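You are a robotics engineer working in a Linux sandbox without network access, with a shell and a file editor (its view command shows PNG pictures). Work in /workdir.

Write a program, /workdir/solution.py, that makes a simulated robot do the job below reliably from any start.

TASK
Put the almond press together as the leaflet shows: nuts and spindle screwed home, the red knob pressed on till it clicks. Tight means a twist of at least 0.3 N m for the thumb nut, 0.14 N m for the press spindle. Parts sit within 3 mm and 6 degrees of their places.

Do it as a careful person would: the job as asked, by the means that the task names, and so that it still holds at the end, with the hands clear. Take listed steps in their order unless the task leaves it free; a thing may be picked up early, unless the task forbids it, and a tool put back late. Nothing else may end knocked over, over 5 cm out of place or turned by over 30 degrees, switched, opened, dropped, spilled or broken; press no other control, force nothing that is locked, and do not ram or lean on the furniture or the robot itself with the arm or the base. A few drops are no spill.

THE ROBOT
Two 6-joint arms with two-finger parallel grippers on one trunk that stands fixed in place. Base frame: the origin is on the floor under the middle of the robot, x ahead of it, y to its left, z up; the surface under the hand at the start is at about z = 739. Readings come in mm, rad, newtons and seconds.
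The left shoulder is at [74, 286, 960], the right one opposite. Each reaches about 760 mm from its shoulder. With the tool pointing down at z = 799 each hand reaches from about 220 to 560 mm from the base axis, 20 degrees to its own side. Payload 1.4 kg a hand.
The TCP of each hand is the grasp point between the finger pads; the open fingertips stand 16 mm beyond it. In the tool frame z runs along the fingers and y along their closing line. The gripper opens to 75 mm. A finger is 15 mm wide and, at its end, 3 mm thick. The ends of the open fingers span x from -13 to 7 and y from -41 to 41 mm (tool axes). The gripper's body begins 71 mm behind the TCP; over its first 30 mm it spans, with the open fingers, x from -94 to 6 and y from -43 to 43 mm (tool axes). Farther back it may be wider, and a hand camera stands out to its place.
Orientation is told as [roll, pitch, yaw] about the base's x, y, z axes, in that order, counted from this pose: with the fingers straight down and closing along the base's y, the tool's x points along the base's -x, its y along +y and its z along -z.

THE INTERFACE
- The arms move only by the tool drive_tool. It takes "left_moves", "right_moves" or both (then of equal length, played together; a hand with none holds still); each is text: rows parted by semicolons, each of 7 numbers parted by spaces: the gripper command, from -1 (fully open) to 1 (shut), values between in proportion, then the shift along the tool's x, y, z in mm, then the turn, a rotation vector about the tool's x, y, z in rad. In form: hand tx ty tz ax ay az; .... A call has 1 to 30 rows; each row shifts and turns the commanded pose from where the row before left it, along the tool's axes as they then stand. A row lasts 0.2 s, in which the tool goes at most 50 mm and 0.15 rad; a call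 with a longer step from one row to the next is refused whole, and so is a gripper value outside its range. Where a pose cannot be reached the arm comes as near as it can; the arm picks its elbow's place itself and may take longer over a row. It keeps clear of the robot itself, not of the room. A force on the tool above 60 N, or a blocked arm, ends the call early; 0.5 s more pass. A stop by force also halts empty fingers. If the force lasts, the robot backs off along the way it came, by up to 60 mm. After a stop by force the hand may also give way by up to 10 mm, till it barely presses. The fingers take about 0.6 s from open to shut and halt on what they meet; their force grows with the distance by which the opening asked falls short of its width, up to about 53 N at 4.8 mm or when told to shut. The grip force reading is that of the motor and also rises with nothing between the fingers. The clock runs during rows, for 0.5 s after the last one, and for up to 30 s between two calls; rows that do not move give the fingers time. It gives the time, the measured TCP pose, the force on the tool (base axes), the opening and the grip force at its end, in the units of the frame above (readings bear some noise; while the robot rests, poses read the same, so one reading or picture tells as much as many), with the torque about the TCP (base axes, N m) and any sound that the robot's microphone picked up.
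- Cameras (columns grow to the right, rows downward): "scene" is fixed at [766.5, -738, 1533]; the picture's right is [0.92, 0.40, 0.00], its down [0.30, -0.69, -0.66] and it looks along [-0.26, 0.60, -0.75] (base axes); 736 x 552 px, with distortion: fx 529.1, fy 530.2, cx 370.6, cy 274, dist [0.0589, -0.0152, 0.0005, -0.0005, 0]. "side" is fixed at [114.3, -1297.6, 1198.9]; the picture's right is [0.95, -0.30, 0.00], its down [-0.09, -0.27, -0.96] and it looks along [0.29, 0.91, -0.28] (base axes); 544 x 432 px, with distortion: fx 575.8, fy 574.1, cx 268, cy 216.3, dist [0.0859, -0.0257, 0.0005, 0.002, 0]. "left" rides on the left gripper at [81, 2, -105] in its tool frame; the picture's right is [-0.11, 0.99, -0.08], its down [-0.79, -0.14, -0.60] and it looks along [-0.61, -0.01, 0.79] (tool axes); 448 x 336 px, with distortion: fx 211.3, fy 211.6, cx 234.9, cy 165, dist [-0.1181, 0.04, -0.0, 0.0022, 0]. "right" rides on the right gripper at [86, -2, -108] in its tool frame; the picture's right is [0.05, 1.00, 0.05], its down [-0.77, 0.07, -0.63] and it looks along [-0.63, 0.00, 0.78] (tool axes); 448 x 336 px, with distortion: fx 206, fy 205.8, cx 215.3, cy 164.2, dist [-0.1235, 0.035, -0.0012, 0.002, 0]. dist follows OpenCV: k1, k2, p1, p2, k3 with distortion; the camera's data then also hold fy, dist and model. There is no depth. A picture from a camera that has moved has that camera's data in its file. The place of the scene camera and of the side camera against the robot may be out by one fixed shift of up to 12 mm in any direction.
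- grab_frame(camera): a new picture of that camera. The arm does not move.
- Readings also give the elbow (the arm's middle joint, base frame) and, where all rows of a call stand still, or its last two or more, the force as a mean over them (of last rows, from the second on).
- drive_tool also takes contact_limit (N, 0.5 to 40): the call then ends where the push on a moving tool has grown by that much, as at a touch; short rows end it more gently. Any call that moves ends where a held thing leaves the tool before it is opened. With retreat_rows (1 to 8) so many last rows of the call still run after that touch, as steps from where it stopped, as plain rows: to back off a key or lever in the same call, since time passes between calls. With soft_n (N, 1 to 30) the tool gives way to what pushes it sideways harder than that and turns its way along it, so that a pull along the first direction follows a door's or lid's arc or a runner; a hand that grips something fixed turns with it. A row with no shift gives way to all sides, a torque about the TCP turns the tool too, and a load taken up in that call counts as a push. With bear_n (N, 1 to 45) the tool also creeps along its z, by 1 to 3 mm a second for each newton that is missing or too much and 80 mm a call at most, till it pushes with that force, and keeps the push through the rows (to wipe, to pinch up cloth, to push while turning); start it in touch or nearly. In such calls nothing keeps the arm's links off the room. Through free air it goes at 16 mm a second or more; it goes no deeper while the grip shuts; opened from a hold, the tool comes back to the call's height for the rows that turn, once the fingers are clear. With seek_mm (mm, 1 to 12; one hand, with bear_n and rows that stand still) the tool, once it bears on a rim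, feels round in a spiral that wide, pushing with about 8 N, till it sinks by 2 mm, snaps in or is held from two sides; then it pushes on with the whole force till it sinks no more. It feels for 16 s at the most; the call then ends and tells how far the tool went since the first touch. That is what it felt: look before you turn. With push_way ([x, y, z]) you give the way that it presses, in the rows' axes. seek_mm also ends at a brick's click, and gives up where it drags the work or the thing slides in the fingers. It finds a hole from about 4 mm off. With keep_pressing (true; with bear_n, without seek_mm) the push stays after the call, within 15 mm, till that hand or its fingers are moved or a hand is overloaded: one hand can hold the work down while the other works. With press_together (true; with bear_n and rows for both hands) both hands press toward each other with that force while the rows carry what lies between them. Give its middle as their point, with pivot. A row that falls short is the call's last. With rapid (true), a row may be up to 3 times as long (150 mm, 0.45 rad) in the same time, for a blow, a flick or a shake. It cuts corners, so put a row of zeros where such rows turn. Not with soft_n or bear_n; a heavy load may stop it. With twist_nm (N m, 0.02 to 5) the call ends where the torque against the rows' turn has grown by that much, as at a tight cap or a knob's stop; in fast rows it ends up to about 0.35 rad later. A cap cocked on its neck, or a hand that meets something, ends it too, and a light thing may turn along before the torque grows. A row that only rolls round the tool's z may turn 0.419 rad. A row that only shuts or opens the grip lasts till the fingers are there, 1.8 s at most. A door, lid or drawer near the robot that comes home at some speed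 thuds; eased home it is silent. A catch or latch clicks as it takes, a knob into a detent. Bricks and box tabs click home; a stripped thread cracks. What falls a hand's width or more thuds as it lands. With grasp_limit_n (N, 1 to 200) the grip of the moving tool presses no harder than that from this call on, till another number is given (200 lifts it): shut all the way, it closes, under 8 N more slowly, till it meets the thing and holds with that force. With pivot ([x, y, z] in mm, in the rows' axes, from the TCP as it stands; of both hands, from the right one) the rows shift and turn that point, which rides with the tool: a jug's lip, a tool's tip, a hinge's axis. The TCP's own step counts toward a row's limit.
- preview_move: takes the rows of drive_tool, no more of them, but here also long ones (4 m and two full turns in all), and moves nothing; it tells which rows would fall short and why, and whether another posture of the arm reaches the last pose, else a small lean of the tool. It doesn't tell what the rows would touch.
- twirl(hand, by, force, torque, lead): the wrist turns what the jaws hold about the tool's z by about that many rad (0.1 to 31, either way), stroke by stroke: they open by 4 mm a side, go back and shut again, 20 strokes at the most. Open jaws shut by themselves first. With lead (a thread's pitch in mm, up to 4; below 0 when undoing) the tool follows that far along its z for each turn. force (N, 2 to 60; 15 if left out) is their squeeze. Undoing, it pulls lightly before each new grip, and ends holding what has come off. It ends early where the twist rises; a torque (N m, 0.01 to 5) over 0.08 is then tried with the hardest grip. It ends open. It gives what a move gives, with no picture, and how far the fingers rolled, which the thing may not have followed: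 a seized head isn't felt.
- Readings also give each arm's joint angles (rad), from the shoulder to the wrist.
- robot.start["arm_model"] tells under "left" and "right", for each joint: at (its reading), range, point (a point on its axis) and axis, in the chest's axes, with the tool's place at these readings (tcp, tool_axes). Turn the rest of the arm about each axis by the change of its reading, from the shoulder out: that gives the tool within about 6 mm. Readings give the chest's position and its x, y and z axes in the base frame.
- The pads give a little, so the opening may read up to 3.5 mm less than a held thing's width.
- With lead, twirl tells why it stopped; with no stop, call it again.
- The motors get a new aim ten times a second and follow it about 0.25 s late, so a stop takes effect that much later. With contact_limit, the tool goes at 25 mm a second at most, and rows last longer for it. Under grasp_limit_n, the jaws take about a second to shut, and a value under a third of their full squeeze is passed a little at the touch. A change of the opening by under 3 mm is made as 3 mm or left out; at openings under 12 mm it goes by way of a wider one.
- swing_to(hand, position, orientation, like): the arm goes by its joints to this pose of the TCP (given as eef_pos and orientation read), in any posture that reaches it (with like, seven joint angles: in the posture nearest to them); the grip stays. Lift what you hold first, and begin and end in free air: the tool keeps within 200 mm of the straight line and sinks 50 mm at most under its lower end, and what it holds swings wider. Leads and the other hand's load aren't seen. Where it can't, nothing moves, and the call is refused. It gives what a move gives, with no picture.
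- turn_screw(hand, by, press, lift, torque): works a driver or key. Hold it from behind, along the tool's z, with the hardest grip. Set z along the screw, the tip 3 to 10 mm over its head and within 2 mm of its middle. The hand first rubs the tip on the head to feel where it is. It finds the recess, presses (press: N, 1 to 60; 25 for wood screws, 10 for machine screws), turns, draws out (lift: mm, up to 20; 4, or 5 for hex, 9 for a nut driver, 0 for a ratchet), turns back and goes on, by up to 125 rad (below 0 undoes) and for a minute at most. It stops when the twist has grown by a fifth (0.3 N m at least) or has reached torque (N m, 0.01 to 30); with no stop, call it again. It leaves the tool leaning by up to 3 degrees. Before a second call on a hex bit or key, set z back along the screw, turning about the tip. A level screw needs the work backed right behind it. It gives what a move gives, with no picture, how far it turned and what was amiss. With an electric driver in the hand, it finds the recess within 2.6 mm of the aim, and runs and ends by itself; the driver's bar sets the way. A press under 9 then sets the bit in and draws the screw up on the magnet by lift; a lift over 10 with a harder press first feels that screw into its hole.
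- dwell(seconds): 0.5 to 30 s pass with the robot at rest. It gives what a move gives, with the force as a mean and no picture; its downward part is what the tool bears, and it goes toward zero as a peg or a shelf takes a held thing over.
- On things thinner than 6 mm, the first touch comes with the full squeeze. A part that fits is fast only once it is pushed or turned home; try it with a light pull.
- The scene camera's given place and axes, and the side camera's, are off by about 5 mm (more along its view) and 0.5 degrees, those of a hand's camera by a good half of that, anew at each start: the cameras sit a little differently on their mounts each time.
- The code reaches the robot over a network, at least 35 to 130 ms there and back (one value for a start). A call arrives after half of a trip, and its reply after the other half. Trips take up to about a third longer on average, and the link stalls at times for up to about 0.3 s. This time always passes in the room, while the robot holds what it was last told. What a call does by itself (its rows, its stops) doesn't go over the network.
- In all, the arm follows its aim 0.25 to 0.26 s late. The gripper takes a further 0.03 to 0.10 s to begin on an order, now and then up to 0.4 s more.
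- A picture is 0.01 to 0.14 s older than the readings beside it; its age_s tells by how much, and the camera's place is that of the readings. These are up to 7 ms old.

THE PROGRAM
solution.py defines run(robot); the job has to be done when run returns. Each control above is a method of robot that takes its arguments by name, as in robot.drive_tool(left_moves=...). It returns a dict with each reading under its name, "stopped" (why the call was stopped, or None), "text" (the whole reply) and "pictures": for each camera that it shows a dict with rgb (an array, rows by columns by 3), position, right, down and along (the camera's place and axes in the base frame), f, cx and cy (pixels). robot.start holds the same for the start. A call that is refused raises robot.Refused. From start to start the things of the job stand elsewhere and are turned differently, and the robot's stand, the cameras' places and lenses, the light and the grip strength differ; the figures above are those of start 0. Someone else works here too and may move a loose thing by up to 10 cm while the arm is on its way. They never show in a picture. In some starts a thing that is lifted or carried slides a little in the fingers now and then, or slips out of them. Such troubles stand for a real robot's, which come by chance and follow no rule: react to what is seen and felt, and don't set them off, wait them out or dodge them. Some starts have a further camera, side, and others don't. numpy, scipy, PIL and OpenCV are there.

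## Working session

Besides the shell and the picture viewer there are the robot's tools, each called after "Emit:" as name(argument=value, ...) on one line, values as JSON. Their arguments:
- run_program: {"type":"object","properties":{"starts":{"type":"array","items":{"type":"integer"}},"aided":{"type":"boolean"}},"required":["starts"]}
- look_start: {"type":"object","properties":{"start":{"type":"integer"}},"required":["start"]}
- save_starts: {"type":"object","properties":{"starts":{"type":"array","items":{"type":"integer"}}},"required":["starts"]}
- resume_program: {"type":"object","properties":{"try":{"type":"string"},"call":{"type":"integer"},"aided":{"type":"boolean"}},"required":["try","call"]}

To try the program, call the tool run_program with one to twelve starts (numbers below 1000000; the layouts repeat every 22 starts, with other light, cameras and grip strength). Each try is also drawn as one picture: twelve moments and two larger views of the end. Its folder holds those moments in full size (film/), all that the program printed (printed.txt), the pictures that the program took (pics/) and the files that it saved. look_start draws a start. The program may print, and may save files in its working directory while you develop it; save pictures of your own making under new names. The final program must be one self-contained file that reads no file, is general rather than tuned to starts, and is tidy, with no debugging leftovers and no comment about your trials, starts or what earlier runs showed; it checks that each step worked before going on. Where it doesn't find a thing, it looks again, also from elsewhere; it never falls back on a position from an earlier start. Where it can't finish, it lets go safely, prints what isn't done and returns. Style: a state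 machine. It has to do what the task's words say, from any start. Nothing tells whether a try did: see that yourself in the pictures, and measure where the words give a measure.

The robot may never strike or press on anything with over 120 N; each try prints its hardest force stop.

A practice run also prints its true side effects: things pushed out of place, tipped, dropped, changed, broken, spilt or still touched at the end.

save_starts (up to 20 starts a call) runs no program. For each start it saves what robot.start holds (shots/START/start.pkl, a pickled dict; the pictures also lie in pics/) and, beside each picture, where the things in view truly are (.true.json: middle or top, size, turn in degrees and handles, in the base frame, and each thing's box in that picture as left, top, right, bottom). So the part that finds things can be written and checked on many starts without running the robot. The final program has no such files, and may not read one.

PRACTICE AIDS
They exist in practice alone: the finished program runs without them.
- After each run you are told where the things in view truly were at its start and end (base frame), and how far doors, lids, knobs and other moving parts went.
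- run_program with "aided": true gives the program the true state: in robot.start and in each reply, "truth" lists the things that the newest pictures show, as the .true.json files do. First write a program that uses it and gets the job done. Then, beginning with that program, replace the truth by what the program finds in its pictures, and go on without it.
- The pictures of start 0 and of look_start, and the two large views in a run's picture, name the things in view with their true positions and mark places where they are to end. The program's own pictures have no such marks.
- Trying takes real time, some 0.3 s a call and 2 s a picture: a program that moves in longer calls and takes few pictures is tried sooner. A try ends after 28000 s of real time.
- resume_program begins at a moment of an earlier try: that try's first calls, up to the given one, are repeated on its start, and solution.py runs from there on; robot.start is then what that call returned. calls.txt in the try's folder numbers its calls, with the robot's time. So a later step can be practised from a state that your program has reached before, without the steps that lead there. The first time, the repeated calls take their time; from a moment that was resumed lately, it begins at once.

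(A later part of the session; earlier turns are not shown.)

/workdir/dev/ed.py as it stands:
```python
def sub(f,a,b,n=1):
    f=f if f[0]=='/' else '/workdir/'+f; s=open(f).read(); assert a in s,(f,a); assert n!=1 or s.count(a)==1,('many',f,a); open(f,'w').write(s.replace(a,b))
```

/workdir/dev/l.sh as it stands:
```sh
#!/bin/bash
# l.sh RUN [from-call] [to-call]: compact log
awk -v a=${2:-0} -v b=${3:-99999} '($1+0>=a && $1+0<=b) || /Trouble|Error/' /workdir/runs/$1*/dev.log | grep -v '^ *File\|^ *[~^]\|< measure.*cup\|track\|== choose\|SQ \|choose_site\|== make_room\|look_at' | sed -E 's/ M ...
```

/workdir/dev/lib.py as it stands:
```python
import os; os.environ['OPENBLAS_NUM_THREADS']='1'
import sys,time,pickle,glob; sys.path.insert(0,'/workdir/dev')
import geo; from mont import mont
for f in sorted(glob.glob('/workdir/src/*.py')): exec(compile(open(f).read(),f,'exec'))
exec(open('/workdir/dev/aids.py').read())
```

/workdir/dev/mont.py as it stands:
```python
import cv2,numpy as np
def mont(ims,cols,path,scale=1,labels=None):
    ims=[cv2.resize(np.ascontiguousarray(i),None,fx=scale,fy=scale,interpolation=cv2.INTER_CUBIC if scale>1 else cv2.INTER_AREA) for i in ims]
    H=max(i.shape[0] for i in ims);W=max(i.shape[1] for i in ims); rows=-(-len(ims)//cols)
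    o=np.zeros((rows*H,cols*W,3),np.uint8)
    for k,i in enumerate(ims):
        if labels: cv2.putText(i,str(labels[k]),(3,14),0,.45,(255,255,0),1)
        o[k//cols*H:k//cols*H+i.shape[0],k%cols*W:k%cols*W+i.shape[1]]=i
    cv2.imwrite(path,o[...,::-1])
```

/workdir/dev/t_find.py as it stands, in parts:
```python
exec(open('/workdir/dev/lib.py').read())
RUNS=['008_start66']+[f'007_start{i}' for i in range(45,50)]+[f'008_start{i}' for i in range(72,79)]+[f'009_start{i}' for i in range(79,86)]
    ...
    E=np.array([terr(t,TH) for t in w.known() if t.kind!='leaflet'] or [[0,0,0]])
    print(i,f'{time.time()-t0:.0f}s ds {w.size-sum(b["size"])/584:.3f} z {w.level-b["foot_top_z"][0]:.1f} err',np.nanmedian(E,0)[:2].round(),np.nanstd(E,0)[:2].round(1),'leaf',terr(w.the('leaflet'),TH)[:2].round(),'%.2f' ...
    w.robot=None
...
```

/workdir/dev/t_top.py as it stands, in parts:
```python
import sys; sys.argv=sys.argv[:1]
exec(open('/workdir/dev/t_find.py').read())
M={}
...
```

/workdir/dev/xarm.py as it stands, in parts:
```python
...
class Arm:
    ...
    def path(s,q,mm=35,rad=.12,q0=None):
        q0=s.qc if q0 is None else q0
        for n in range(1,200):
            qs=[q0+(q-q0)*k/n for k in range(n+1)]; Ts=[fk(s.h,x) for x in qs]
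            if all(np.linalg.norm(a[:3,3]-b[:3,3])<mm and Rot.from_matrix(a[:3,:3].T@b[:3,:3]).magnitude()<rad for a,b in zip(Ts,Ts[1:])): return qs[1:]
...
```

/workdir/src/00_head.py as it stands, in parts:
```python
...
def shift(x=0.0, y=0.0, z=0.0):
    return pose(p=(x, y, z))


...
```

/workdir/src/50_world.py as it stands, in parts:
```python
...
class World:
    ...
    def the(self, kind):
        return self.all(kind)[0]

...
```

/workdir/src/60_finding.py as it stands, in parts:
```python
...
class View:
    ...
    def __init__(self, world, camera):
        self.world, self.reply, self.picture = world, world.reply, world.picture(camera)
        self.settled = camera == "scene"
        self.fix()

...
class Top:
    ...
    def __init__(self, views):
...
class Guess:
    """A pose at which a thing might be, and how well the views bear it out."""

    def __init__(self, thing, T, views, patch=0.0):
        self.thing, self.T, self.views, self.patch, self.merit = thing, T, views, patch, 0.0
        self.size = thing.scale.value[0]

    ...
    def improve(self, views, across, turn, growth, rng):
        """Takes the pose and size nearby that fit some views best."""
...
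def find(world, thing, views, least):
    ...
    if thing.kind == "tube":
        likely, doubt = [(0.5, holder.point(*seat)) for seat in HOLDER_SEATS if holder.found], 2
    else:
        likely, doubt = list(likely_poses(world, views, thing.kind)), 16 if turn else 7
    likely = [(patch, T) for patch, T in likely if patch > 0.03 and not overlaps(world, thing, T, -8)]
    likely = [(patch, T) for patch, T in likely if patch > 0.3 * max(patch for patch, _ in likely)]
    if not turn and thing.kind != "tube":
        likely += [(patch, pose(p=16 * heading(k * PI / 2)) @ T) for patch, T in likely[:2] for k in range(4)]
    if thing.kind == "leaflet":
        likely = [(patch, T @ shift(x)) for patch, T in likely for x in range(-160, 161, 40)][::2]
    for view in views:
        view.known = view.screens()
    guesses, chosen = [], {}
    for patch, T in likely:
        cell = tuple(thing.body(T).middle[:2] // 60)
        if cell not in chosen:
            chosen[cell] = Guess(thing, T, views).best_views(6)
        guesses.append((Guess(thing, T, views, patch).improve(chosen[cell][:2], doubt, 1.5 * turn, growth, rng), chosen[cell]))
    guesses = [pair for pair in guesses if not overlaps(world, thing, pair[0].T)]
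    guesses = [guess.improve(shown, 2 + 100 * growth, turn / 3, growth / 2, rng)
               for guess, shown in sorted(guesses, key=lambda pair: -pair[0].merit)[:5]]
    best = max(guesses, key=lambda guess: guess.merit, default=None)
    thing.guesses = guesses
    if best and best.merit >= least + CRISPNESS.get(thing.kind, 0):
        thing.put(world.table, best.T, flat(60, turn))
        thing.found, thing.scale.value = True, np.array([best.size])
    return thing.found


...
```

```bash
cd /workdir; python3 - <<'EOF'
import sys; sys.path.insert(0,'/workdir/dev')
from ed import sub
f='src/60_finding.py'
sub(f,'''    if thing.kind == "leaflet":
        likely = [(patch, T @ shift(x)) for patch, T in likely for x in range(-160, 161, 40)][::2]
''','')
sub(f,'''    best = max(guesses, key=lambda guess: guess.merit, default=None)
''','''    best = max(guesses, key=lambda guess: guess.merit, default=None)
    for step in (30, 8) if best and thing.kind == "leaflet" else ():
        guesses = [Guess(thing, best.T @ shift(k * step), views, best.patch) for k in range(-6, 7)]
        best = max(best, *(guess.improve(best.views, 8, turn / 3, growth, rng) for guess in guesses), key=lambda guess: guess.merit)
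''')
sub('dev/t_find.py',"'%.2f'%max(","'%.2f %.2f'%(w.the('leaflet').scale.value[0],max(")
sub('dev/t_find.py',"]+[0])","]+[0]))")
EOF
(python3 dev/t_find.py 94 19 0 7 8 2 & python3 dev/t_find.py 96 11 18 6 1; wait) | sed -E 's/ds .*leaf \[/[/; s/top .*//; s/missing \[\] wrong \[\]//' | tr '\n' '|'
```

```text
96 16s [-13.  46.] 0.95 0.31 Qmin 0.82  |94 21s [-2.  8.] 0.95 0.50 Qmin 0.72  |11 16s [nan nan] 0.88 0.42 Qmin 0.80  |19 15s [nan nan] 0.97 0.32 Qmin 0.83  |18 18s [-6. 10.] 0.99 0.52 Qmin 0.75  |0 15s [ 4. -0.] 0.95 0.56 Qmin 0.77  |7 18s [-8. 10.] 0.90 0.48 Qmin 0.82  |6 21s [1. 3.] 0.97 0.51 Qmin 0.76  |8 14s [-10.   8.] 1.02 0.49 Qmin 0.82  |1 14s [nan nan] 1.04 0.49 Qmin 0.82  |2 16s [ 0. 15.] 0.92 0.54 Qmin 0.71  |
```

```bash
cd /workdir; python3 - <<'EOF'
import sys; sys.path.insert(0,'/workdir/dev')
from ed import sub
f='src/60_finding.py'
sub(f,'''    for step in (30, 8) if best and thing.kind == "leaflet" else ():
        guesses = [Guess(thing, best.T @ shift(k * step), views, best.patch) for k in range(-6, 7)]
        best = max(best, *(guess.improve(best.views, 8, turn / 3, growth, rng) for guess in guesses), key=lambda guess: guess.merit)
''','''    for step in (30, 14) if best and thing.kind == "leaflet" else ():  # its pictures' frames look like its edges
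        guesses = [Guess(thing, best.T @ shift(k * step), views, best.patch, size).improve(best.views, 7, 0.02, 0.015, rng)
                   for k in range(-6, 7) for size in (0.95, 1, 1.055)]
        best = max(best, *guesses, key=lambda guess: guess.merit)
''')
sub(f,"def __init__(self, thing, T, views, patch=0.0):","def __init__(self, thing, T, views, patch=0.0, size=None):")
sub(f,"self.size = thing.scale.value[0]","self.size = size or thing.scale.value[0]")
EOF
(python3 dev/t_find.py 94 19 0 7 8 2 & python3 dev/t_find.py 96 11 18 6 1; wait) | sed -E 's/ds .*leaf \[/[/; s/top .*//; s/missing \[\] wrong \[\]//' | tr '\n' '|'; python3 dev/t_plan.py 96 8 | cut -c1-400
```

```text
96 17s [ 3. 18.] 1.06 0.35 Qmin 0.82  |94 21s [-1.  9.] 0.95 0.49 Qmin 0.79 missing ['spindle'] wrong [] |11 17s [nan nan] 0.98 0.46 Qmin 0.80  |19 21s [nan nan] 0.96 0.34 Qmin 0.83  |18 20s [-5.  9.] 1.00 0.51 Qmin 0.75  |0 17s [3. 3.] 0.94 0.56 Qmin 0.78  |6 21s [1. 4.] 0.98 0.51 Qmin 0.75  |7 19s [-5.  6.] 0.93 0.45 Qmin 0.82  |1 15s [nan nan] 1.05 0.50 Qmin 0.81  |8 15s [-12.  19.] 1.02 0.48 Qmin 0.83  |2 20s [ 0. 15.] 0.92 0.54 Qmin 0.70  |96 7s ~pan ~spindle site [350. 160.] l34:2.4 l7:4.4 r7:5.4 cup:l10/0.4 strainer:l12/0.6 pan:l12/0.9 sieve:l10/0.5 basket:l10/0.3 ram:l10/0.4 cap:l28/0.7 tube:r35/0.9 tube:l35/0.9 yoke:l35/1.2 nut:l0/0.5 nut:l12/0.4 spindle:l36/1.3 knob:r35/0.7
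8 7s ~pan ~spindle site [350. 160.] l34:2.3 l7:4.4 r7:5.4 cup:l10/0.4 strainer:l12/0.6 pan:l12/1.2 sieve:l10/0.5 basket:l10/0.3 ram:l10/0.4 cap:l28/0.7 tube:r35/0.9 tube:l35/0.9 yoke:r35/1.2 nut:l0/0.5 nut:l12/0.4 spindle:l36/1.3 knob:r35/0.7
```

```bash
cd /workdir; for s in 89 98 99 101; do echo "--- $s"; grep -h "< tighten\|press_on" runs/023_start$s/dev.log | sed -E 's/ +/ /g; s/ yaw.*//; s/< tighten//' | tr '\n' '|'; echo; grep -hc "< stroke" runs/023_start$s/dev.log; awk '/== fit/{k=$5; n=0} /< dip/{n++} /== check/{printf "%s:%d ",k,n}' runs/023_start$s/dev.log; echo; done
```

```text
--- 89
 565 1202  0.51 left 0.1 true [933.0, 949.0]| 689 1498  0.41 left 0.1 true [933.0, 949.0]| 819 1826  0.41 left 0.1 true [900.0, 980.0]| 864 1906 < press_on (True, 'true [970.0, 985.0]|
29
cup:1 strainer:1 pan:1 sieve:1 basket:1 ram:1 cap:1 tube:1 tube:1 yoke:1 nut:2 nut:1 spindle:1 knob:1 
--- 98
 664 1492  0.72 left 0.7 true [932.0, 949.0]| 900 2044  0.78 left 0.8 true [932.0, 949.0]|1019 2316  0.44 left 0.1 true [900.0, 979.0]|1069 2417 < press_on (True, 'true [969.0, 985.0]|
58
cup:1 strainer:1 pan:1 sieve:1 basket:1 ram:1 cap:1 tube:1 tube:1 yoke:1 nut:1 nut:1 spindle:1 knob:1 
--- 99
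 624 1338  0.57 left -0.0 true [930.0, 946.0]| 773 1722  0.46 left 0.0 true [930.0, 946.0]| 864 1927  0.30 left 0.2 true [898.0, 976.0]| 905 2006 < press_on (True, 'true [966.0, 981.0]|
34
cup:1 strainer:1 pan:1 sieve:1 basket:1 ram:1 ram:4 cap:1 tube:1 tube:1 yoke:1 nut:2 nut:1 spindle:1 knob:1 
--- 101
 719 1614  0.57 left 0.2 true [929.0, 945.0]| 964 2166  0.44 left 0.4 true [929.0, 945.0]|1093 2518  0.43 left -0.4 true [896.0, 976.0]|1137 2604 < press_on (True, 'true [966.0, 982.0]|
49
cup:1 strainer:1 pan:1 sieve:1 basket:1 ram:1 cap:2 tube:1 tube:1 yoke:1 nut:1 nut:1 spindle:1 knob:1 
```

```bash
cd /workdir; dev/l.sh 023_start98 705 905 | sed -E 's/\[drive_tool\] stopped in (row [0-9]+).*/STOP \1/; s/ tilt 0 base.*//; s/true \[.*\]//' | grep -v "measure" | tr '\n' '|' | cut -c1-2200; echo; sed -n '833,836p' runs/023_start98/calls.txt | cut -c1-300; ls runs/023_start98 | head -20 | tr '\n' ' '
```

```text
 705 1580 < stroke left 7.1  yaw -136.0| 713 1601 < stroke left 6.5  yaw 31.0| 721 1621 < stroke left 5.9  yaw -165.0| 727 1639 < stroke left 5.3  yaw 5.0| 735 1660 < stroke left 4.6  yaw 171.0| 741 1679 < stroke left 3.9  yaw -25.0| 749 1700 < stroke left 3.2  yaw 143.0| 757 1721 < stroke left 2.5  yaw -52.0| 764 1740 < stroke left 2.1  yaw 114.0| 766 1751 STOP row 30| 772 1761 < stroke left 1.5  yaw 4.0| 780 1784 < stroke left 1.2  yaw 0.0| 783 1796 STOP row 4| 789 1807 < stroke left 1.0  yaw 0.0| 796 1826 < stroke left 1.0  yaw -1.0| 804 1847 < stroke left 1.0  yaw -2.0| 811 1866 < stroke left 0.9  yaw -3.0| 819 1886 < stroke left 0.9  yaw -4.0| 821 1895 STOP row 23| 826 1902 < stroke left 0.6  yaw -13.0| 828 1909 STOP row 12| 833 1915 < stroke left 0.5  yaw -13.0| 835 1922 STOP row 11| 840 1928 < stroke left 0.4  yaw -14.0| 842 1934 STOP row 12| 847 1940 < stroke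 left 0.6  yaw -14.0| 849 1946 STOP row 11| 854 1953 < stroke left 0.4  yaw -14.0| 856 1960 STOP row 12| 861 1966 < stroke left 0.5  yaw -15.0| 863 1973 STOP row 13| 868 1979 < stroke left 0.4  yaw -15.0| 870 1986 STOP row 11| 875 1992 < stroke left 0.4  yaw -16.0| 882 2010 < stroke left 0.4  yaw -17.0| 885 2023 STOP row 4| 891 2034 < stroke left 0.5  yaw -19.0| 900 2044 < tighten 0.78 left 0.8  yaw -20.0|900 0.03 0.20 0.52 0.52 0.52 0.85 0.85| 901 2047 == tick_off nut (ck 901) | 902 2047 == take spindle (ck 901) | 905 2068 < still_there (True, 'spindle lean 81.7 | relerr [2.5 -0.9 -0.5] tilt 82'|

833 1915.3 s grab_frame
834 1918.0 s drive_tool
835 1921.7 s drive_tool
836 1922.5 s swing_to
calls.txt dev.log film.png ov0033_left.jpg ov0040_left.jpg ov0046_left.jpg ov0048_left.jpg ov0057_scene.jpg ov0058_left.jpg ov0060_scene.jpg ov0061_left.jpg ov0063_scene.jpg ov0064_left.jpg ov0066_scene.jpg ov0067_left.jpg ov0072_left.jpg ov0073_scene.jpg ov0076_left.jpg ov0082_scene.jpg ov0084_left.jpg 
```

```bash
cd /workdir; for s in 89 98 99 101; do grep -h -A1 "< tighten" runs/023_start$s/dev.log | grep -v "tighten\|--" | python3 -c "
import sys,itertools
for l in sys.stdin: print($s,' '.join(k.replace('0.','.') for k,_ in itertools.groupby(l.split()[1:])))"; done; grep -h "< stroke\|< tighten" runs/023_start89/dev.log runs/023_start99/dev.log | sed -E 's/.*< (s|t)[a-z]+ ([0-9.]* ?)left ([-0-9.]+).*yaw ([-0-9]+).*/\1\2\3:\4/' | tr '\n' ' '
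```

```text
89 .07 -.01 .37 .28 .21 .04 .45 .49 .58
89 .05 .02 .35 .38 .44 .48 .39 .29
89 .02 .06 .48
98 .04 .12 .48 .79
98 .03 .20 .52 .85
98 .05 .07 .23 .21 .51
99 .09 .05 .30 .35 .42 .45 .40 .24 .20 .13 .38 .54 .58 .66
99 .08 .16 .41 .46 .52 .54 .49 .43 .35
99 .07 .06 .27 .35 .37
101 .09 .15 .40 .31 .25 .27 .35 .66
101 .06 .08 .44 .51 .44 .35
101 .10 .12 .53
s6.4:-16 s6.0:152 s5.1:-41 s4.5:124 s3.9:-63 s2.9:105 s2.4:-91 s1.7:81 s1.1:-112 s0.5:53 s0.0:-69 s-0.2:-69 t0.51 0.1:-78 s6.4:-177 s5.8:-5 s5.1:163 s4.5:-32 s3.9:140 s3.2:-53 s2.5:112 s1.9:-75 s1.2:92 s0.5:-104 s-0.0:130 t0.41 0.1:123 s6.2:-60 s4.4:106 s3.1:-87 s1.6:80 s0.1:-114 s-0.2:-156 t0.41 0.1:-156 s6.4:-156 s5.8:12 s5.1:-177 s4.4:-12 s3.7:156 s3.1:-36 s2.3:128 s1.8:-60 s1.0:109 s0.6:-31 s0.3:-35 s0.1:-35 s-0.0:-36 t0.57 -0.0:-50 s6.7:70 s6.1:-117 s5.6:51 s4.9:-145 s4.3:28 s3.6:-164 s2.9:0 s2.1:172 s1.2:-21 s0.7:-161 s0.6:-163 s0.4:-167 s0.1:-167 s0.1:-168 s-0.1:-168 t0.46 0.0:-175 s6.6:8 s5.3:173 s3.9:-20 s2.3:146 s1.0:-48 s-0.1:169 t0.30 0.2:169 
```

```bash
cd /workdir; f(){ dev/l.sh 023_start$1 $2 $3 | grep -v "== tick\|== check\|== fit\|'base lean\|== recover\|== locate" | cut -c1-140; echo; }; f 99 130 146; grep -n "== take ram\|== take cap" runs/023_start99/dev.log; f 99 $(grep "== take ram" runs/023_start99/dev.log | head -1 | awk '{print $1}') $(grep "== take cap" runs/023_start99/dev.log | head -1 | awk '{print $1}') | grep -v line_up; f 98 174 197; f 89 690 703; f 101 276 288;  f 101 322 326
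```

```text
 134 285 < inspect (True, np.True_, 'miss', array([0.6, -1.1, -0. , -0. , 1.5, 0. ]), 'strainer lean 1.5 | relerr [-0. -1.1 0.2] tilt 0')
 135 285 == take pan (ck 131) 
 138 305 < still_there (False, 'pan lean 0.0 | relerr [79.3 -15.8 -1.1] tilt 0'
 138 305 > search pan
 144 320 < search pan lean 0.0 | relerr [-1.6 0.1 -1.4] tilt 0
 145 320 == take pan (ck 143) 

167: 233   508 == take ram (ck 230) cpu 85
194: 275   596 == take ram (ck 271) cpu 93
231: 329   690 == take cap (ck 325) cpu 103
 233 508 == take ram (ck 230) 
 238 526 < still_there (True, 'ram lean 0.0 | relerr [1.1 0.6 -0.4] tilt 0'
 242 534 < grasp right miss [-0.9 0.2 -0.9] open 20.7 tilt 50 q [0.3 1.2 0.9 0.2 0.1 0.1] F [-2. -1. 2.1]
 246 543 < carry ram lean 0.3 | relerr [-0. 0.3 0.8] tilt 0 q [0.5 -0.1 2.2 0.2 -0. -0. ]
 250 549 < watch off [1.8 2.6] h 72.8 F [5.6 1.6 0.8] ram lean 0.4 | relerr [1.1 1.4 1. ] tilt 0
 255 554 < watch off [0.2 0.5] h 61.7 F [-3.3 -4. -2.9] ram lean 0.3 | relerr [1.5 1.4 1. ] tilt 0
 261 569 < dip off [-1.7 -1. ] h 49.0 F [-2.6 -2.2 0.3]
 262 574 < lower off [2. 1.] h 0.2 F [1. -1.2 4.7]
 274 596 < inspect (True, np.False_, 'miss', array([5. , 0.6, -2.5, 2.6, -1. , -0.2]), 'ram lean 2.8 | relerr [4.8 -0.9 -2.3] tilt 0')
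 275 596 == take ram (ck 271) 
 278 609 < still_there (True, 'ram lean 2.4 | relerr [3.3 -0.1 -3.2] tilt 0'
 281 617 < grasp right miss [0.2 -0.6 -0.6] open 21.1 tilt 21 q [0.5 0.3 1.8 0.7 0.1 0.5] F [-1.3 -2.5 7.4]
 285 626 < carry ram lean 0.7 | relerr [0.7 0.2 -0.8] tilt 1 q [0.5 0.3 1.6 0.9 -0. -0. ]
 289 632 < watch off [1. -0.4] h 71.2 F [-1.2 0.9 2. ] ram lean 0.7 | relerr [3. 1.9 0.5] tilt 1
 293 635 < watch off [-0.6 0.4] h 59.7 F [-1.7 1.4 2.1] ram lean 0.1 | relerr [2.8 1.3 1. ] tilt 0
 295 642 < dip off [1.2 1. ] h 55.2 F [-5.5 -2.2 3. ]
 301 647 < watch off [-2.5 -0.2] h 60.3 F [7.4 4. 2.5] ram lean 1.6 | relerr [3.7 1. 1.5] tilt 2
 305 657 < dip off [-0.7 -0.1] h 54.5 F [-6.3 -2.6 2. ]
 310 661 < watch off [-0.4 -1.3] h 60.2 F [6.5 4. 1.3] ram lean 0.5 | relerr [3.1 2. 1.5] tilt 0
 313 669 < dip off [0.9 -0.5] h 54.7 F [-5.2 -3. 1.8]
 318 673 < watch off [-0.6 0.7] h 61.1 F [7.6 3.6 1.3] ram lean 0.6 | relerr [3. 1.9 1.4] tilt 0
 321 681 < dip off [-0.9 0.1] h 47.6 F [-4.9 -2.6 -0.5]
 322 686 < lower off [0.7 1.4] h -0.3 F [0.8 0.6 4.5]
 328 690 < inspect (True, np.True_, 'miss', array([0.8, -1.4, 0.4, -0.4, -1.8, 0.1]), 'ram lean 1.9 | relerr [0.1 -2.2 0.6] tilt 0')
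 329 690 == take cap (ck 325) 

 178 375 < still_there (True, 'sieve lean 0.0 | relerr [-1. -0.6 -1. ] tilt 0'
 181 381 < grasp left miss [-0.1 0.1 -0.7] open 8.5 tilt 10 q [0.9 0.7 1.7 0.5 -0. -0. ] F [0.2 1.3 5.3]
 184 387 [drive_tool] stopped in row 6 (left hand): the held thing left the tool; the commanded pose is now the measured one
 185 388 > recover TROUBLE the left arm stopped: stopped in row 6 (left hand): the held thing left the tool; the commanded pose is now the m
 190 394 > search sieve
 196 408 < search sieve lean 0.0 | relerr [-1.4 2.1 -0.9] tilt 0
 197 408 == take sieve (ck 195) 

 691 1501 == take spindle (ck 690) 
 694 1514 < still_there (False, 'spindle lean 81.7 | relerr [2.7 -1.2 -1.7] tilt 82'
 694 1514 > search spindle
 700 1530 < search spindle lean 81.7 | relerr [3.9 -4.5 -1.7] tilt 82
 701 1530 == take spindle (ck 699) 
 703 1540 < still_there (False, 'spindle lean 81.7 | relerr [3.9 -4.5 -1.7] tilt 82'
 703 1540 > search spindle

 280 629 < still_there (False, 'sieve lean 0.0 | relerr [-257. 794.9 -0.5] tilt 0'
 280 629 > search sieve
 286 645 < search sieve lean 0.0 | relerr [-0.3 1.3 -0.6] tilt 0
 287 645 == take sieve (ck 285) 

 323 714 < inspect (True, np.True_, 'miss', array([0.6, -0.3, -0.1, -0.1, 0.1, -0.1]), 'sieve lean 0.1 | relerr [-0.6 -0.1 0.9] tilt 0')
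 324 714 == take basket (ck 320) 
 324 714 > recover TROUBLE no clear way for the right arm
```

```bash
cd /workdir; for s in 89 98 99 101; do grep -h -A1 "track ('spindle" runs/023_start$s/dev.log | grep -v '^--' | sed -E 's/ at \[[^]]*\]//; s/ +/ /g; s/, .size.*//' | cut -c1-110; done; python3 - <<'EOF'
import cv2,glob,sys,numpy as np; sys.path.insert(0,'/workdir/dev')
from mont import mont
ims=[]
for r,n in ((89,694),(89,703),(98,905),(89,251)):
    im=cv2.imread(glob.glob(f'/workdir/runs/023_start{r}/ov{n:04d}_*')[0])[...,::-1]; ims.append(im[100:450,230:680])
mont(ims,4,'/workdir/v/a.png')
EOF
```

```text
 694 1514 < track ('spindle', 0.35)
 694 1514 < still_there (False, 'spindle lean 81.7 | relerr [ 2.7 -1.2 -1.7] tilt 82 yaw 0.0/124'
 703 1540 < track ('spindle', 0.29)
 703 1540 < still_there (False, 'spindle lean 81.7 | relerr [ 3.9 -4.5 -1.7] tilt 82 yaw 0.0/129'
 712 1566 < track ('spindle', 0.43)
 712 1566 < still_there (False, 'spindle lean 81.7 | relerr [ 4.4 -3.9 -1.9] tilt 82 yaw 0.0/126'
 721 1591 < track ('spindle', 0.45)
 721 1591 < still_there (False, 'spindle lean 81.7 | relerr [ 3.9 -0.2 -2.1] tilt 82 yaw 0.0/125'
 730 1618 < track ('spindle', 0.38)
 730 1618 < still_there (False, 'spindle lean 81.7 | relerr [ 5.5 -5.4 -1.7] tilt 82 yaw 0.0/128'
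 739 1643 < track ('spindle', 0.53)
 739 1643 < still_there (True, 'spindle lean 81.7 | relerr [ 4.5 -1.9 -1.9] tilt 82 yaw 0.0/120'
 747 1664 < track ('spindle', 0.95)
 747 1664 < carry spindle lean 0.6 | relerr [ 1. -0.9 -1.5] tilt 2 yaw 133.0/-60 q [ 0.6 0.3 1.5 1.4 0.6 -1.5]
 905 2068 < track ('spindle', 0.65)
 905 2068 < still_there (True, 'spindle lean 81.7 | relerr [ 2.5 -0.9 -0.5] tilt 82 yaw -165.0/-40'
 915 2089 < track ('spindle', 0.74)
 915 2089 < carry spindle lean 85.4 | relerr [ 4.5 -3.3 -2.5] tilt 82 yaw -149.0/-33 q [-0.2 0.2 2.4 0.1 0.1 0
 921 2098 < track ('spindle', 0.5)
 921 2098 < still_there (True, 'spindle lean 81.7 | relerr [ 4.1 -3.8 -1.1] tilt 82 yaw -153.0/-28'
 924 2105 < track ('spindle', 0.57)
 924 2105 < still_there (True, 'spindle lean 81.7 | relerr [ 1.1 -1. -1.1] tilt 82 yaw -153.0/-28'
 936 2131 < track ('spindle', 0.81)
 936 2131 < carry spindle lean 0.4 | relerr [ 0.7 0.1 -0.7] tilt 2 yaw -118.0/50 q [1. 0.4 1.4 0.5 0.1 0.1]
 777 1733 < track ('spindle', 0.49)
 777 1733 < still_there (True, 'spindle lean 81.7 | relerr [ 2. -3.8 -1.8] tilt 82 yaw 179.0/52'
 785 1751 < track ('spindle', 0.73)
 785 1751 < carry spindle lean 1.7 | relerr [ 0.2 -0. -1.6] tilt 1 yaw -158.0/29 q [ 0.5 -0.2 2.1 0.4 -0. -0. 
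 969 2179 < track ('spindle', 0.36)
 969 2179 < still_there (False, 'spindle lean 81.7 | relerr [ 1.8 4.5 -0. ] tilt 82 yaw -78.0/155'
 981 2220 < track ('spindle', 0.42)
 981 2220 < still_there (False, 'spindle lean 81.7 | relerr [ 2.5 3. -0.1] tilt 82 yaw -78.0/154'
 993 2259 < track ('spindle', 0.36)
 993 2259 < still_there (False, 'spindle lean 81.7 | relerr [1.9 3.2 0.2] tilt 82 yaw -78.0/155'
1013 2318 < track ('spindle', 0.5)
1013 2318 < still_there (True, 'spindle lean 81.7 | relerr [ 2.8 -1.7 0.1] tilt 82 yaw -78.0/159'
1022 2341 < track ('spindle', 0.93)
1022 2341 < carry spindle lean 1.1 | relerr [ 1.8 -1.1 -2.7] tilt 4 yaw -144.0/48 q [-0.9 0.3 1.7 1.3 -0.8 1.4
```

View /workdir/v/a.png

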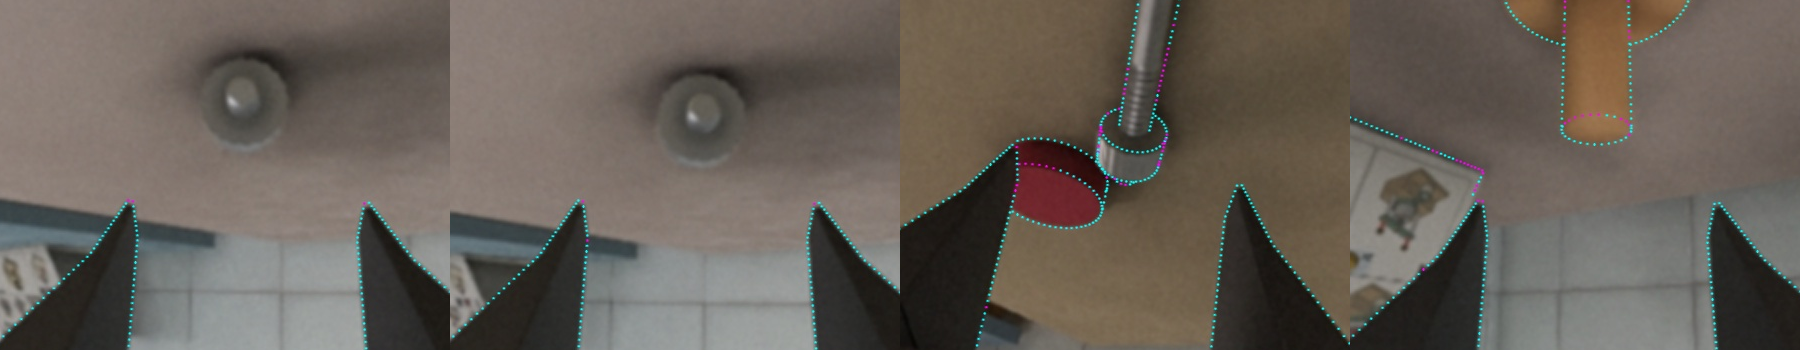

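```bash
cd /workdir; sed -n 1,157p src/20_picture.py; grep -n "TONES" -A6 src/10_solids.py | head -20
```

```text
# ---------------------------------------------------------------- pictures

# Log colours are compared as lightness, redness and yellowness; hue counts more than shade.
OPPONENT = np.array([[0.33, 0.34, 0.33], [2.0, -2.0, 0.0], [1.0, 1.0, -2.0]], np.float32)
# Roughly how each stuff differs from a plain table top, in those terms.
TONES = np.array([
    [0.0, 0.0, 0.0], [-0.15, 0.3, 0.55], [0.05, 0.2, 1.2], [0.0, -0.1, -0.25], [-0.6, -0.85, -0.1],
    [-0.5, 1.6, 0.7], [-0.9, -0.07, -0.2], [0.0, -0.03, -0.1], [-0.3, -0.05, -0.1], [-0.7, -0.08, -0.3],
    [0.7, 0.0, 0.0]])


class Picture:
    """One camera picture with its lens."""

    def __init__(self, camera, data):
        self.camera = camera
        self.rgb = cv2.GaussianBlur(np.asarray(data["rgb"], np.float32), (0, 0), 0.6) + 12
        self.size = np.array(self.rgb.shape[1::-1])
        self.focus = np.array([data["f"], data.get("fy", data["f"])])
        self.centre = np.array([data["cx"], data["cy"]])
        self.lens = np.array(data.get("dist", np.zeros(5)), float)
        axes = np.array([data["right"], data["down"], data["along"]], float).T
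        self.told = pose(Rotation.from_matrix(axes).as_matrix(), data["position"])
        self.slope_cache = {}

    def project(self, points):
        """Pixels of points given in the camera's axes."""
        x, y = np.clip(points[..., :2] / np.maximum(points[..., 2:], 1.0), -3, 3).T
        k1, k2, p1, p2, k3 = self.lens
        r2 = x * x + y * y
        radial = 1 + r2 * (k1 + r2 * (k2 + r2 * k3))
        radial = np.where((r2 < 3) & (points[..., 2].T > 1), radial, 1e3)
        u = x * radial + 2 * p1 * x * y + p2 * (r2 + 2 * x * x)
        v = y * radial + 2 * p2 * x * y + p1 * (r2 + 2 * y * y)
        return np.array([u, v]).T * self.focus + self.centre

    def rays(self, pixels):
        flat = (np.asarray(pixels, float).reshape(-1, 1, 2) - self.centre) / self.focus
        xy = cv2.undistortPoints(flat, np.eye(3), self.lens).reshape(-1, 2)
        return unit(np.column_stack([xy, np.ones(len(xy))]))

    def within(self, pixels, border=0):
        return ((pixels >= border) & (pixels <= self.size - 1 - border)).all(-1)

    def sample(self, pixels):
        return cv2.remap(self.rgb, pixels.astype(np.float32), None, cv2.INTER_LINEAR,
                         borderMode=cv2.BORDER_REPLICATE)

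    def sheen(self):
        """The same view, with lightness standing for glints and for lack of tint. Polished steel stands out in it."""
        twin, tones = copy.copy(self), np.log(self.rgb) @ OPPONENT.T
        light, tint = tones[..., 0].copy(), cv2.GaussianBlur(tones @ np.float32([0, 1.1, 2.7]), (0, 0), 0.5)
        usual = cv2.medianBlur(np.uint8(np.clip(50 + 50 * tint, 0, 255)), 81) / np.float32(50) - 1
        glints = cv2.GaussianBlur(abs(light - cv2.GaussianBlur(light, (0, 0), 1.3)), (0, 0), 1.1)
        sheen = np.clip(usual - tint, -0.1, 1.0) + 0.7 * glints / (glints + 0.03)
        twin.rgb, twin.slope_cache = np.dstack([np.exp(sheen)] * 3), {}
        return twin

    def slopes(self, blur):
        """Per pixel, the colour step of an edge across the columns and across the rows."""
        if blur not in self.slope_cache:
            tone = cv2.GaussianBlur(np.log(self.rgb) @ OPPONENT.T, (0, 0), blur)
            gain = math.hypot(blur, 1.2) * 2.5 / 8
            self.slope_cache[blur] = np.concatenate(
                [cv2.Sobel(tone, -1, *way, scale=gain) for way in ((1, 0), (0, 1))], axis=2)
        return self.slope_cache[blur]


class Outline:
    """The edge points of a body that show from a camera pose, and the colour step due at each."""

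    def __init__(self, picture, camera, body, screens, spacing=3.0):
        self.picture = picture.sheen if body.solids[0].stuff == SHINE else picture
        eye = camera[:3, 3]
        self.pixel = norm(body.T[:3, 3] - eye) / picture.focus[0]
        points, tangents, curve = body.edges(eye, spacing * self.pixel)
        rays, ranges = unit(points - eye), norm(points - eye)
        across = np.cross(rays, tangents)
        facing = np.flatnonzero((norm(across) > 0.25) & (cast([body], eye, rays, 0.3)[0] > ranges - 1.0))
        keep = facing[picture.within(picture.project(apply(inv(camera), points[facing])), 3)]
        keep = keep[cast(screens, eye, rays[keep], 0.3)[0] > ranges[keep] - 1.0]
        self.shown = len(keep) / max(len(facing), 1)
        bodies = [body, *screens]
        aside = unit(across[keep]) / picture.focus[0]
        probes = unit(np.vstack([rays[keep] + k * aside for k in (-1.3, 1.3, -3.5, 3.5)]))
        depth, stuff, face = (a.reshape(4, -1) for a in cast(bodies, eye, probes))
        differs = stuff[0] != stuff[1]
        jumps = abs(depth[0] - depth[1]) > 12 * self.pixel
        real = differs | jumps | (face[0] != face[1])
        if body.solids[0].stuff != FINGER:
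            real &= ~((stuff == FINGER) & (depth < ranges[keep])).any(0)
        keep = keep[real]
        self.points = body.local(points[keep])
        self.tangents = tangents[keep] @ body.T[:3, :3]
        self.curve = curve[keep]
        self.stuff = stuff[:2, real]
        self.border = differs[real]
        due = TONES[self.stuff[1]] - TONES[self.stuff[0]]
        self.signed = norm(due) > 0.55
        self.due = np.where(self.signed[:, None], unit(due), [1.0, 0.0, 0.0])
        self.place(camera, body)

    def __len__(self):
        return len(self.points)

    def place(self, camera, body):
        """Projects the points anew. `flow` is how their pixels move as they shift in the room."""
        self.world = apply(body.T, self.points * body.scale)
        seen = apply(inv(camera), self.world)
        self.pixels = self.picture.project(seen)
        self.flow = np.stack([(self.picture.project(seen + 0.05 * axis) - self.pixels) / 0.05
                              for axis in camera[:3, :3]], axis=2)
        along = unit(np.einsum("nij,nj->ni", self.flow, self.tangents @ body.T[:3, :3].T))
        self.normals = along[:, ::-1] * [-1, 1]

    def motion(self, about):
        """Pixel motion (n, 2, 6) for a twist of the body about a point."""
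        return np.concatenate([self.flow, np.cross((self.world - about)[:, None], self.flow)], axis=2)

    def growth(self, about):
        """Pixel motion (n, 2, 1) as the body grows from a point."""
        return self.flow @ (self.world - about)[:, :, None]

    def score(self, pixels, blur, pick):
        """For trial pixels (trials, n, 2) of the picked points: how much each lies on a fitting edge."""
        slopes = self.picture.slopes(blur)
        u, v = np.clip(np.rint(pixels).astype(int), 0, self.picture.size - 1).transpose(2, 0, 1)
        weights = (self.normals[pick, :, None] * self.due[pick, None, :]).reshape(-1, 6).astype(np.float32)
        step = np.einsum("tnc,nc->tn", slopes[v, u], weights)
        step = np.where(self.signed[pick], step, abs(step))
        return step / (abs(step) + 0.5)

    def merit(self, moved):
        """How well the border runs along edges once its pixels are moved, give or take a pixel."""
        jolts = np.array(list(itertools.product((-1, 0, 1), repeat=2)))[:, None]
        u, v = np.clip(np.rint(self.pixels + moved + jolts).astype(int), 0, self.picture.size - 1).transpose(2, 0, 1)
        slopes = self.picture.slopes(1.0)[v, u].reshape(9, -1, 2, 3)
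        across, along = (np.einsum("tnic,ni->tnc", slopes, way) for way in (self.normals, self.normals[:, ::-1] * [1, -1]))
        step = np.where(self.signed, (across * self.due).sum(-1), norm(across))
        return ((step - norm(along)) / (norm(across) + norm(along) + 0.1))[:, self.border].mean(1).max()

    def match(self, reach):
        """Per point: how far along its normal the picture's edge lies, and how clear it is (0 to 1)."""
        offsets = np.arange(-reach - 1, reach + 1.01, 0.5)
        line = self.pixels[:, None] + offsets[:, None] * self.normals[:, None]
        along = (self.normals[:, ::-1] * [1, -1])[:, None]
        colours = sum(self.picture.sample(line + k * along) for k in (-1.1, 0, 1.1)) / 3
        level = colours[:, abs(offsets) < 2.6].mean(1, keepdims=True)
        steps = 3 * ((colours[:, 2:] - colours[:, :-2]) / level) @ OPPONENT.T
        strength = np.where(self.signed[:, None], np.einsum("nkc,nc->nk", steps, self.due), norm(steps))
        before, here, after = strength[:, :-2], strength[:, 1:-1], strength[:, 2:]
        offsets = offsets[2:-2]
        merit = np.where((here >= before) & (here > after), here, 0) * np.exp(-(offsets / reach) ** 2)
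        at = (np.arange(len(merit)), merit.argmax(1))
        bend = np.minimum(before[at] - 2 * here[at] + after[at], -1e-6)
        offset = offsets[at[1]] + np.clip(0.25 * (before[at] - after[at]) / bend, -0.25, 0.25)
```

```bash
cd /workdir; grep -h "^ 251 .*still\|^ 270 .*search" runs/023_start89/dev.log | cut -c1-90; dev/l.sh 023_start101 30 175 | grep -v "== recover\|== locate\|\[drive" | cut -c1-120 | sed -n '1,3p;18,50p' | sed -E 's/base lean 0.0 \| relerr//'; grep -h "measure base" runs/023_start101/dev.log | head -9 | sed -E 's/.*at (\[[^]]*\]).*yaw (.*)/\1 \2/' | tr '\n' ' '
```

```text
 251   528 < still_there (True, 'ram at [570.  70. 745.] lean 0.0 | relerr [ 0.7 -0.3 -0.4
 270   569 < search ram at [568.  70. 745.] lean 0.0 | relerr [ 0.1 -0.7 -0.6] tilt 0 yaw 
 30 60 < survey size 1.016 level 734.8  [1.6 1.3 -4.6] tilt 0
 30 60 == take cup (ck 30) 
 34 101 < still_there (True, 'cup lean 0.0 | relerr [-2.1 -4.6 -1.2] tilt 0'
 76 203 < grasp right miss [0.9 0.2 0.8] open 30.9 tilt 20 q [0.9 1.1 1. 0.7 -0.2 -0.6] F [-6.1 -8. 0.2]
 77 205 == put_aside yoke (ck 77) 
 79 212 < carry yoke lean 0.0 | relerr [0.7 -4. -0. ] tilt 0 q [0.1 0.7 1.6 0.4 -0. -0. ]
 85 221 < still_there (True, 'yoke lean 0.0 | relerr [0.2 -4.3 -0.2] tilt 0'
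 85 221 < set_down yoke lean 0.0 | relerr [0.2 -4.3 -0.2] tilt 0
 85 221 == take nut (ck 84) 
 87 232 < still_there (True, 'nut lean 0.0 | relerr [-1.9 -1.8 -0.6] tilt 0'
 93 244 < grasp right miss [0.2 0.5 0.6] open 28.0 tilt 10 q [1. 1. 1.3 0.7 -0. -0. ] F [4.4 7.9 -0.8]
 94 246 == put_aside nut (ck 94) 
 97 254 < carry nut lean 0.5 | relerr [-0.3 -5.5 -0.9] tilt 0 q [-0.2 0.5 2. 0.5 -0. -0.1]
 103 264 < still_there (True, 'nut lean 0.0 | relerr [-0.4 -4.8 -0.5] tilt 0'
 103 264 < set_down nut lean 0.0 | relerr [-0.4 -4.8 -0.5] tilt 0
 103 264 == draw_base nut (ck 102) 
 107 280 < still_there (True, ' [4. 2.3 -3.8] tilt 0'
 110 286 < grasp left miss [0.8 -0.4 0. ] open 34.1 tilt 20 q [-0.1 0.9 1.2 1. 0.3 1.3] F [-0.1 0.9 4.8]
 113 289 < measure base 0.68  [4.6 7.1 -5.2] tilt 1
 116 293 < measure base 0.79  [3.1 0.7 -3.1] tilt 0
 118 298 > recover TROUBLE the left arm stopped: stopped in row 11 (left hand): the held thing left the tool; the comman
 124 307 > search base
 131 326 < search  [0.7 -13.6 -2.7] tilt 0
 131 326 == draw_base base (ck 130) 
 135 346 < still_there (True, ' [2.4 0.7 -2.7] tilt 0'
 139 354 < grasp right miss [0.1 0.1 -0.4] open 34.1 tilt 41 q [0.9 1.2 0.8 0.5 -0.2 -0.2] F [7.7 9.8 -0.2]
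 142 357 < measure base 0.83  [2.1 0.9 -2.6] tilt 0
 145 361 < measure base 0.86  [1.9 1. -2.5] tilt 0
 148 365 < measure base 0.87  [3.1 1. -2.5] tilt 0
 150 369 > recover TROUBLE the right arm stopped: stopped in row 6 (right hand): the held thing left the tool; the comma
 154 373 > search base
 161 393 < search  [2.9 0.4 -2.1] tilt 0
 161 393 == draw_base base (ck 160) 
 165 411 < still_there (True, ' [2.9 0.5 -2.1] tilt 0'
 168 418 < grasp right miss [0.1 0.4 -0. ] open 34.1 tilt 28 q [1. 0.9 1.2 0.6 0. 0.1] F [-0.2 -2.1 3.2]
 171 421 < measure base 0.88  [2.1 -0.1 -1.9] tilt 0
[507. 244. 736.] -1.0/1 [484. 215. 736.] -13.0/-13 [446. 193. 737.] -29.0/-29 [422. 173. 737.] -36.0/-36 [395. 154. 737.] -41.0/-41 [372. 146. 738.] -46.0/-46 [351. 141. 738.] -51.0/-50 [344. 142. 738.] -52.0/-52  194   455  < measure base 0.85 cup 0.93 
```

```bash
cd /workdir; python3 - <<'EOF'
import cv2,glob,sys,numpy as np; sys.path.insert(0,'/workdir/dev')
from mont import mont
ims=[]
for r,n in ((101,113),(101,116),(101,142),(101,148),(89,42),(89,45)):
    g=glob.glob(f'/workdir/runs/023_start{r}/ov{n:04d}_*')
    if g: im=cv2.imread(g[0])[...,::-1]; ims.append(im[180:450,300:600]); print(r,n)
mont(ims,6,'/workdir/v/a.png')
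EOF
```

```text
101 113
101 116
101 142
101 148
89 42
89 45
```

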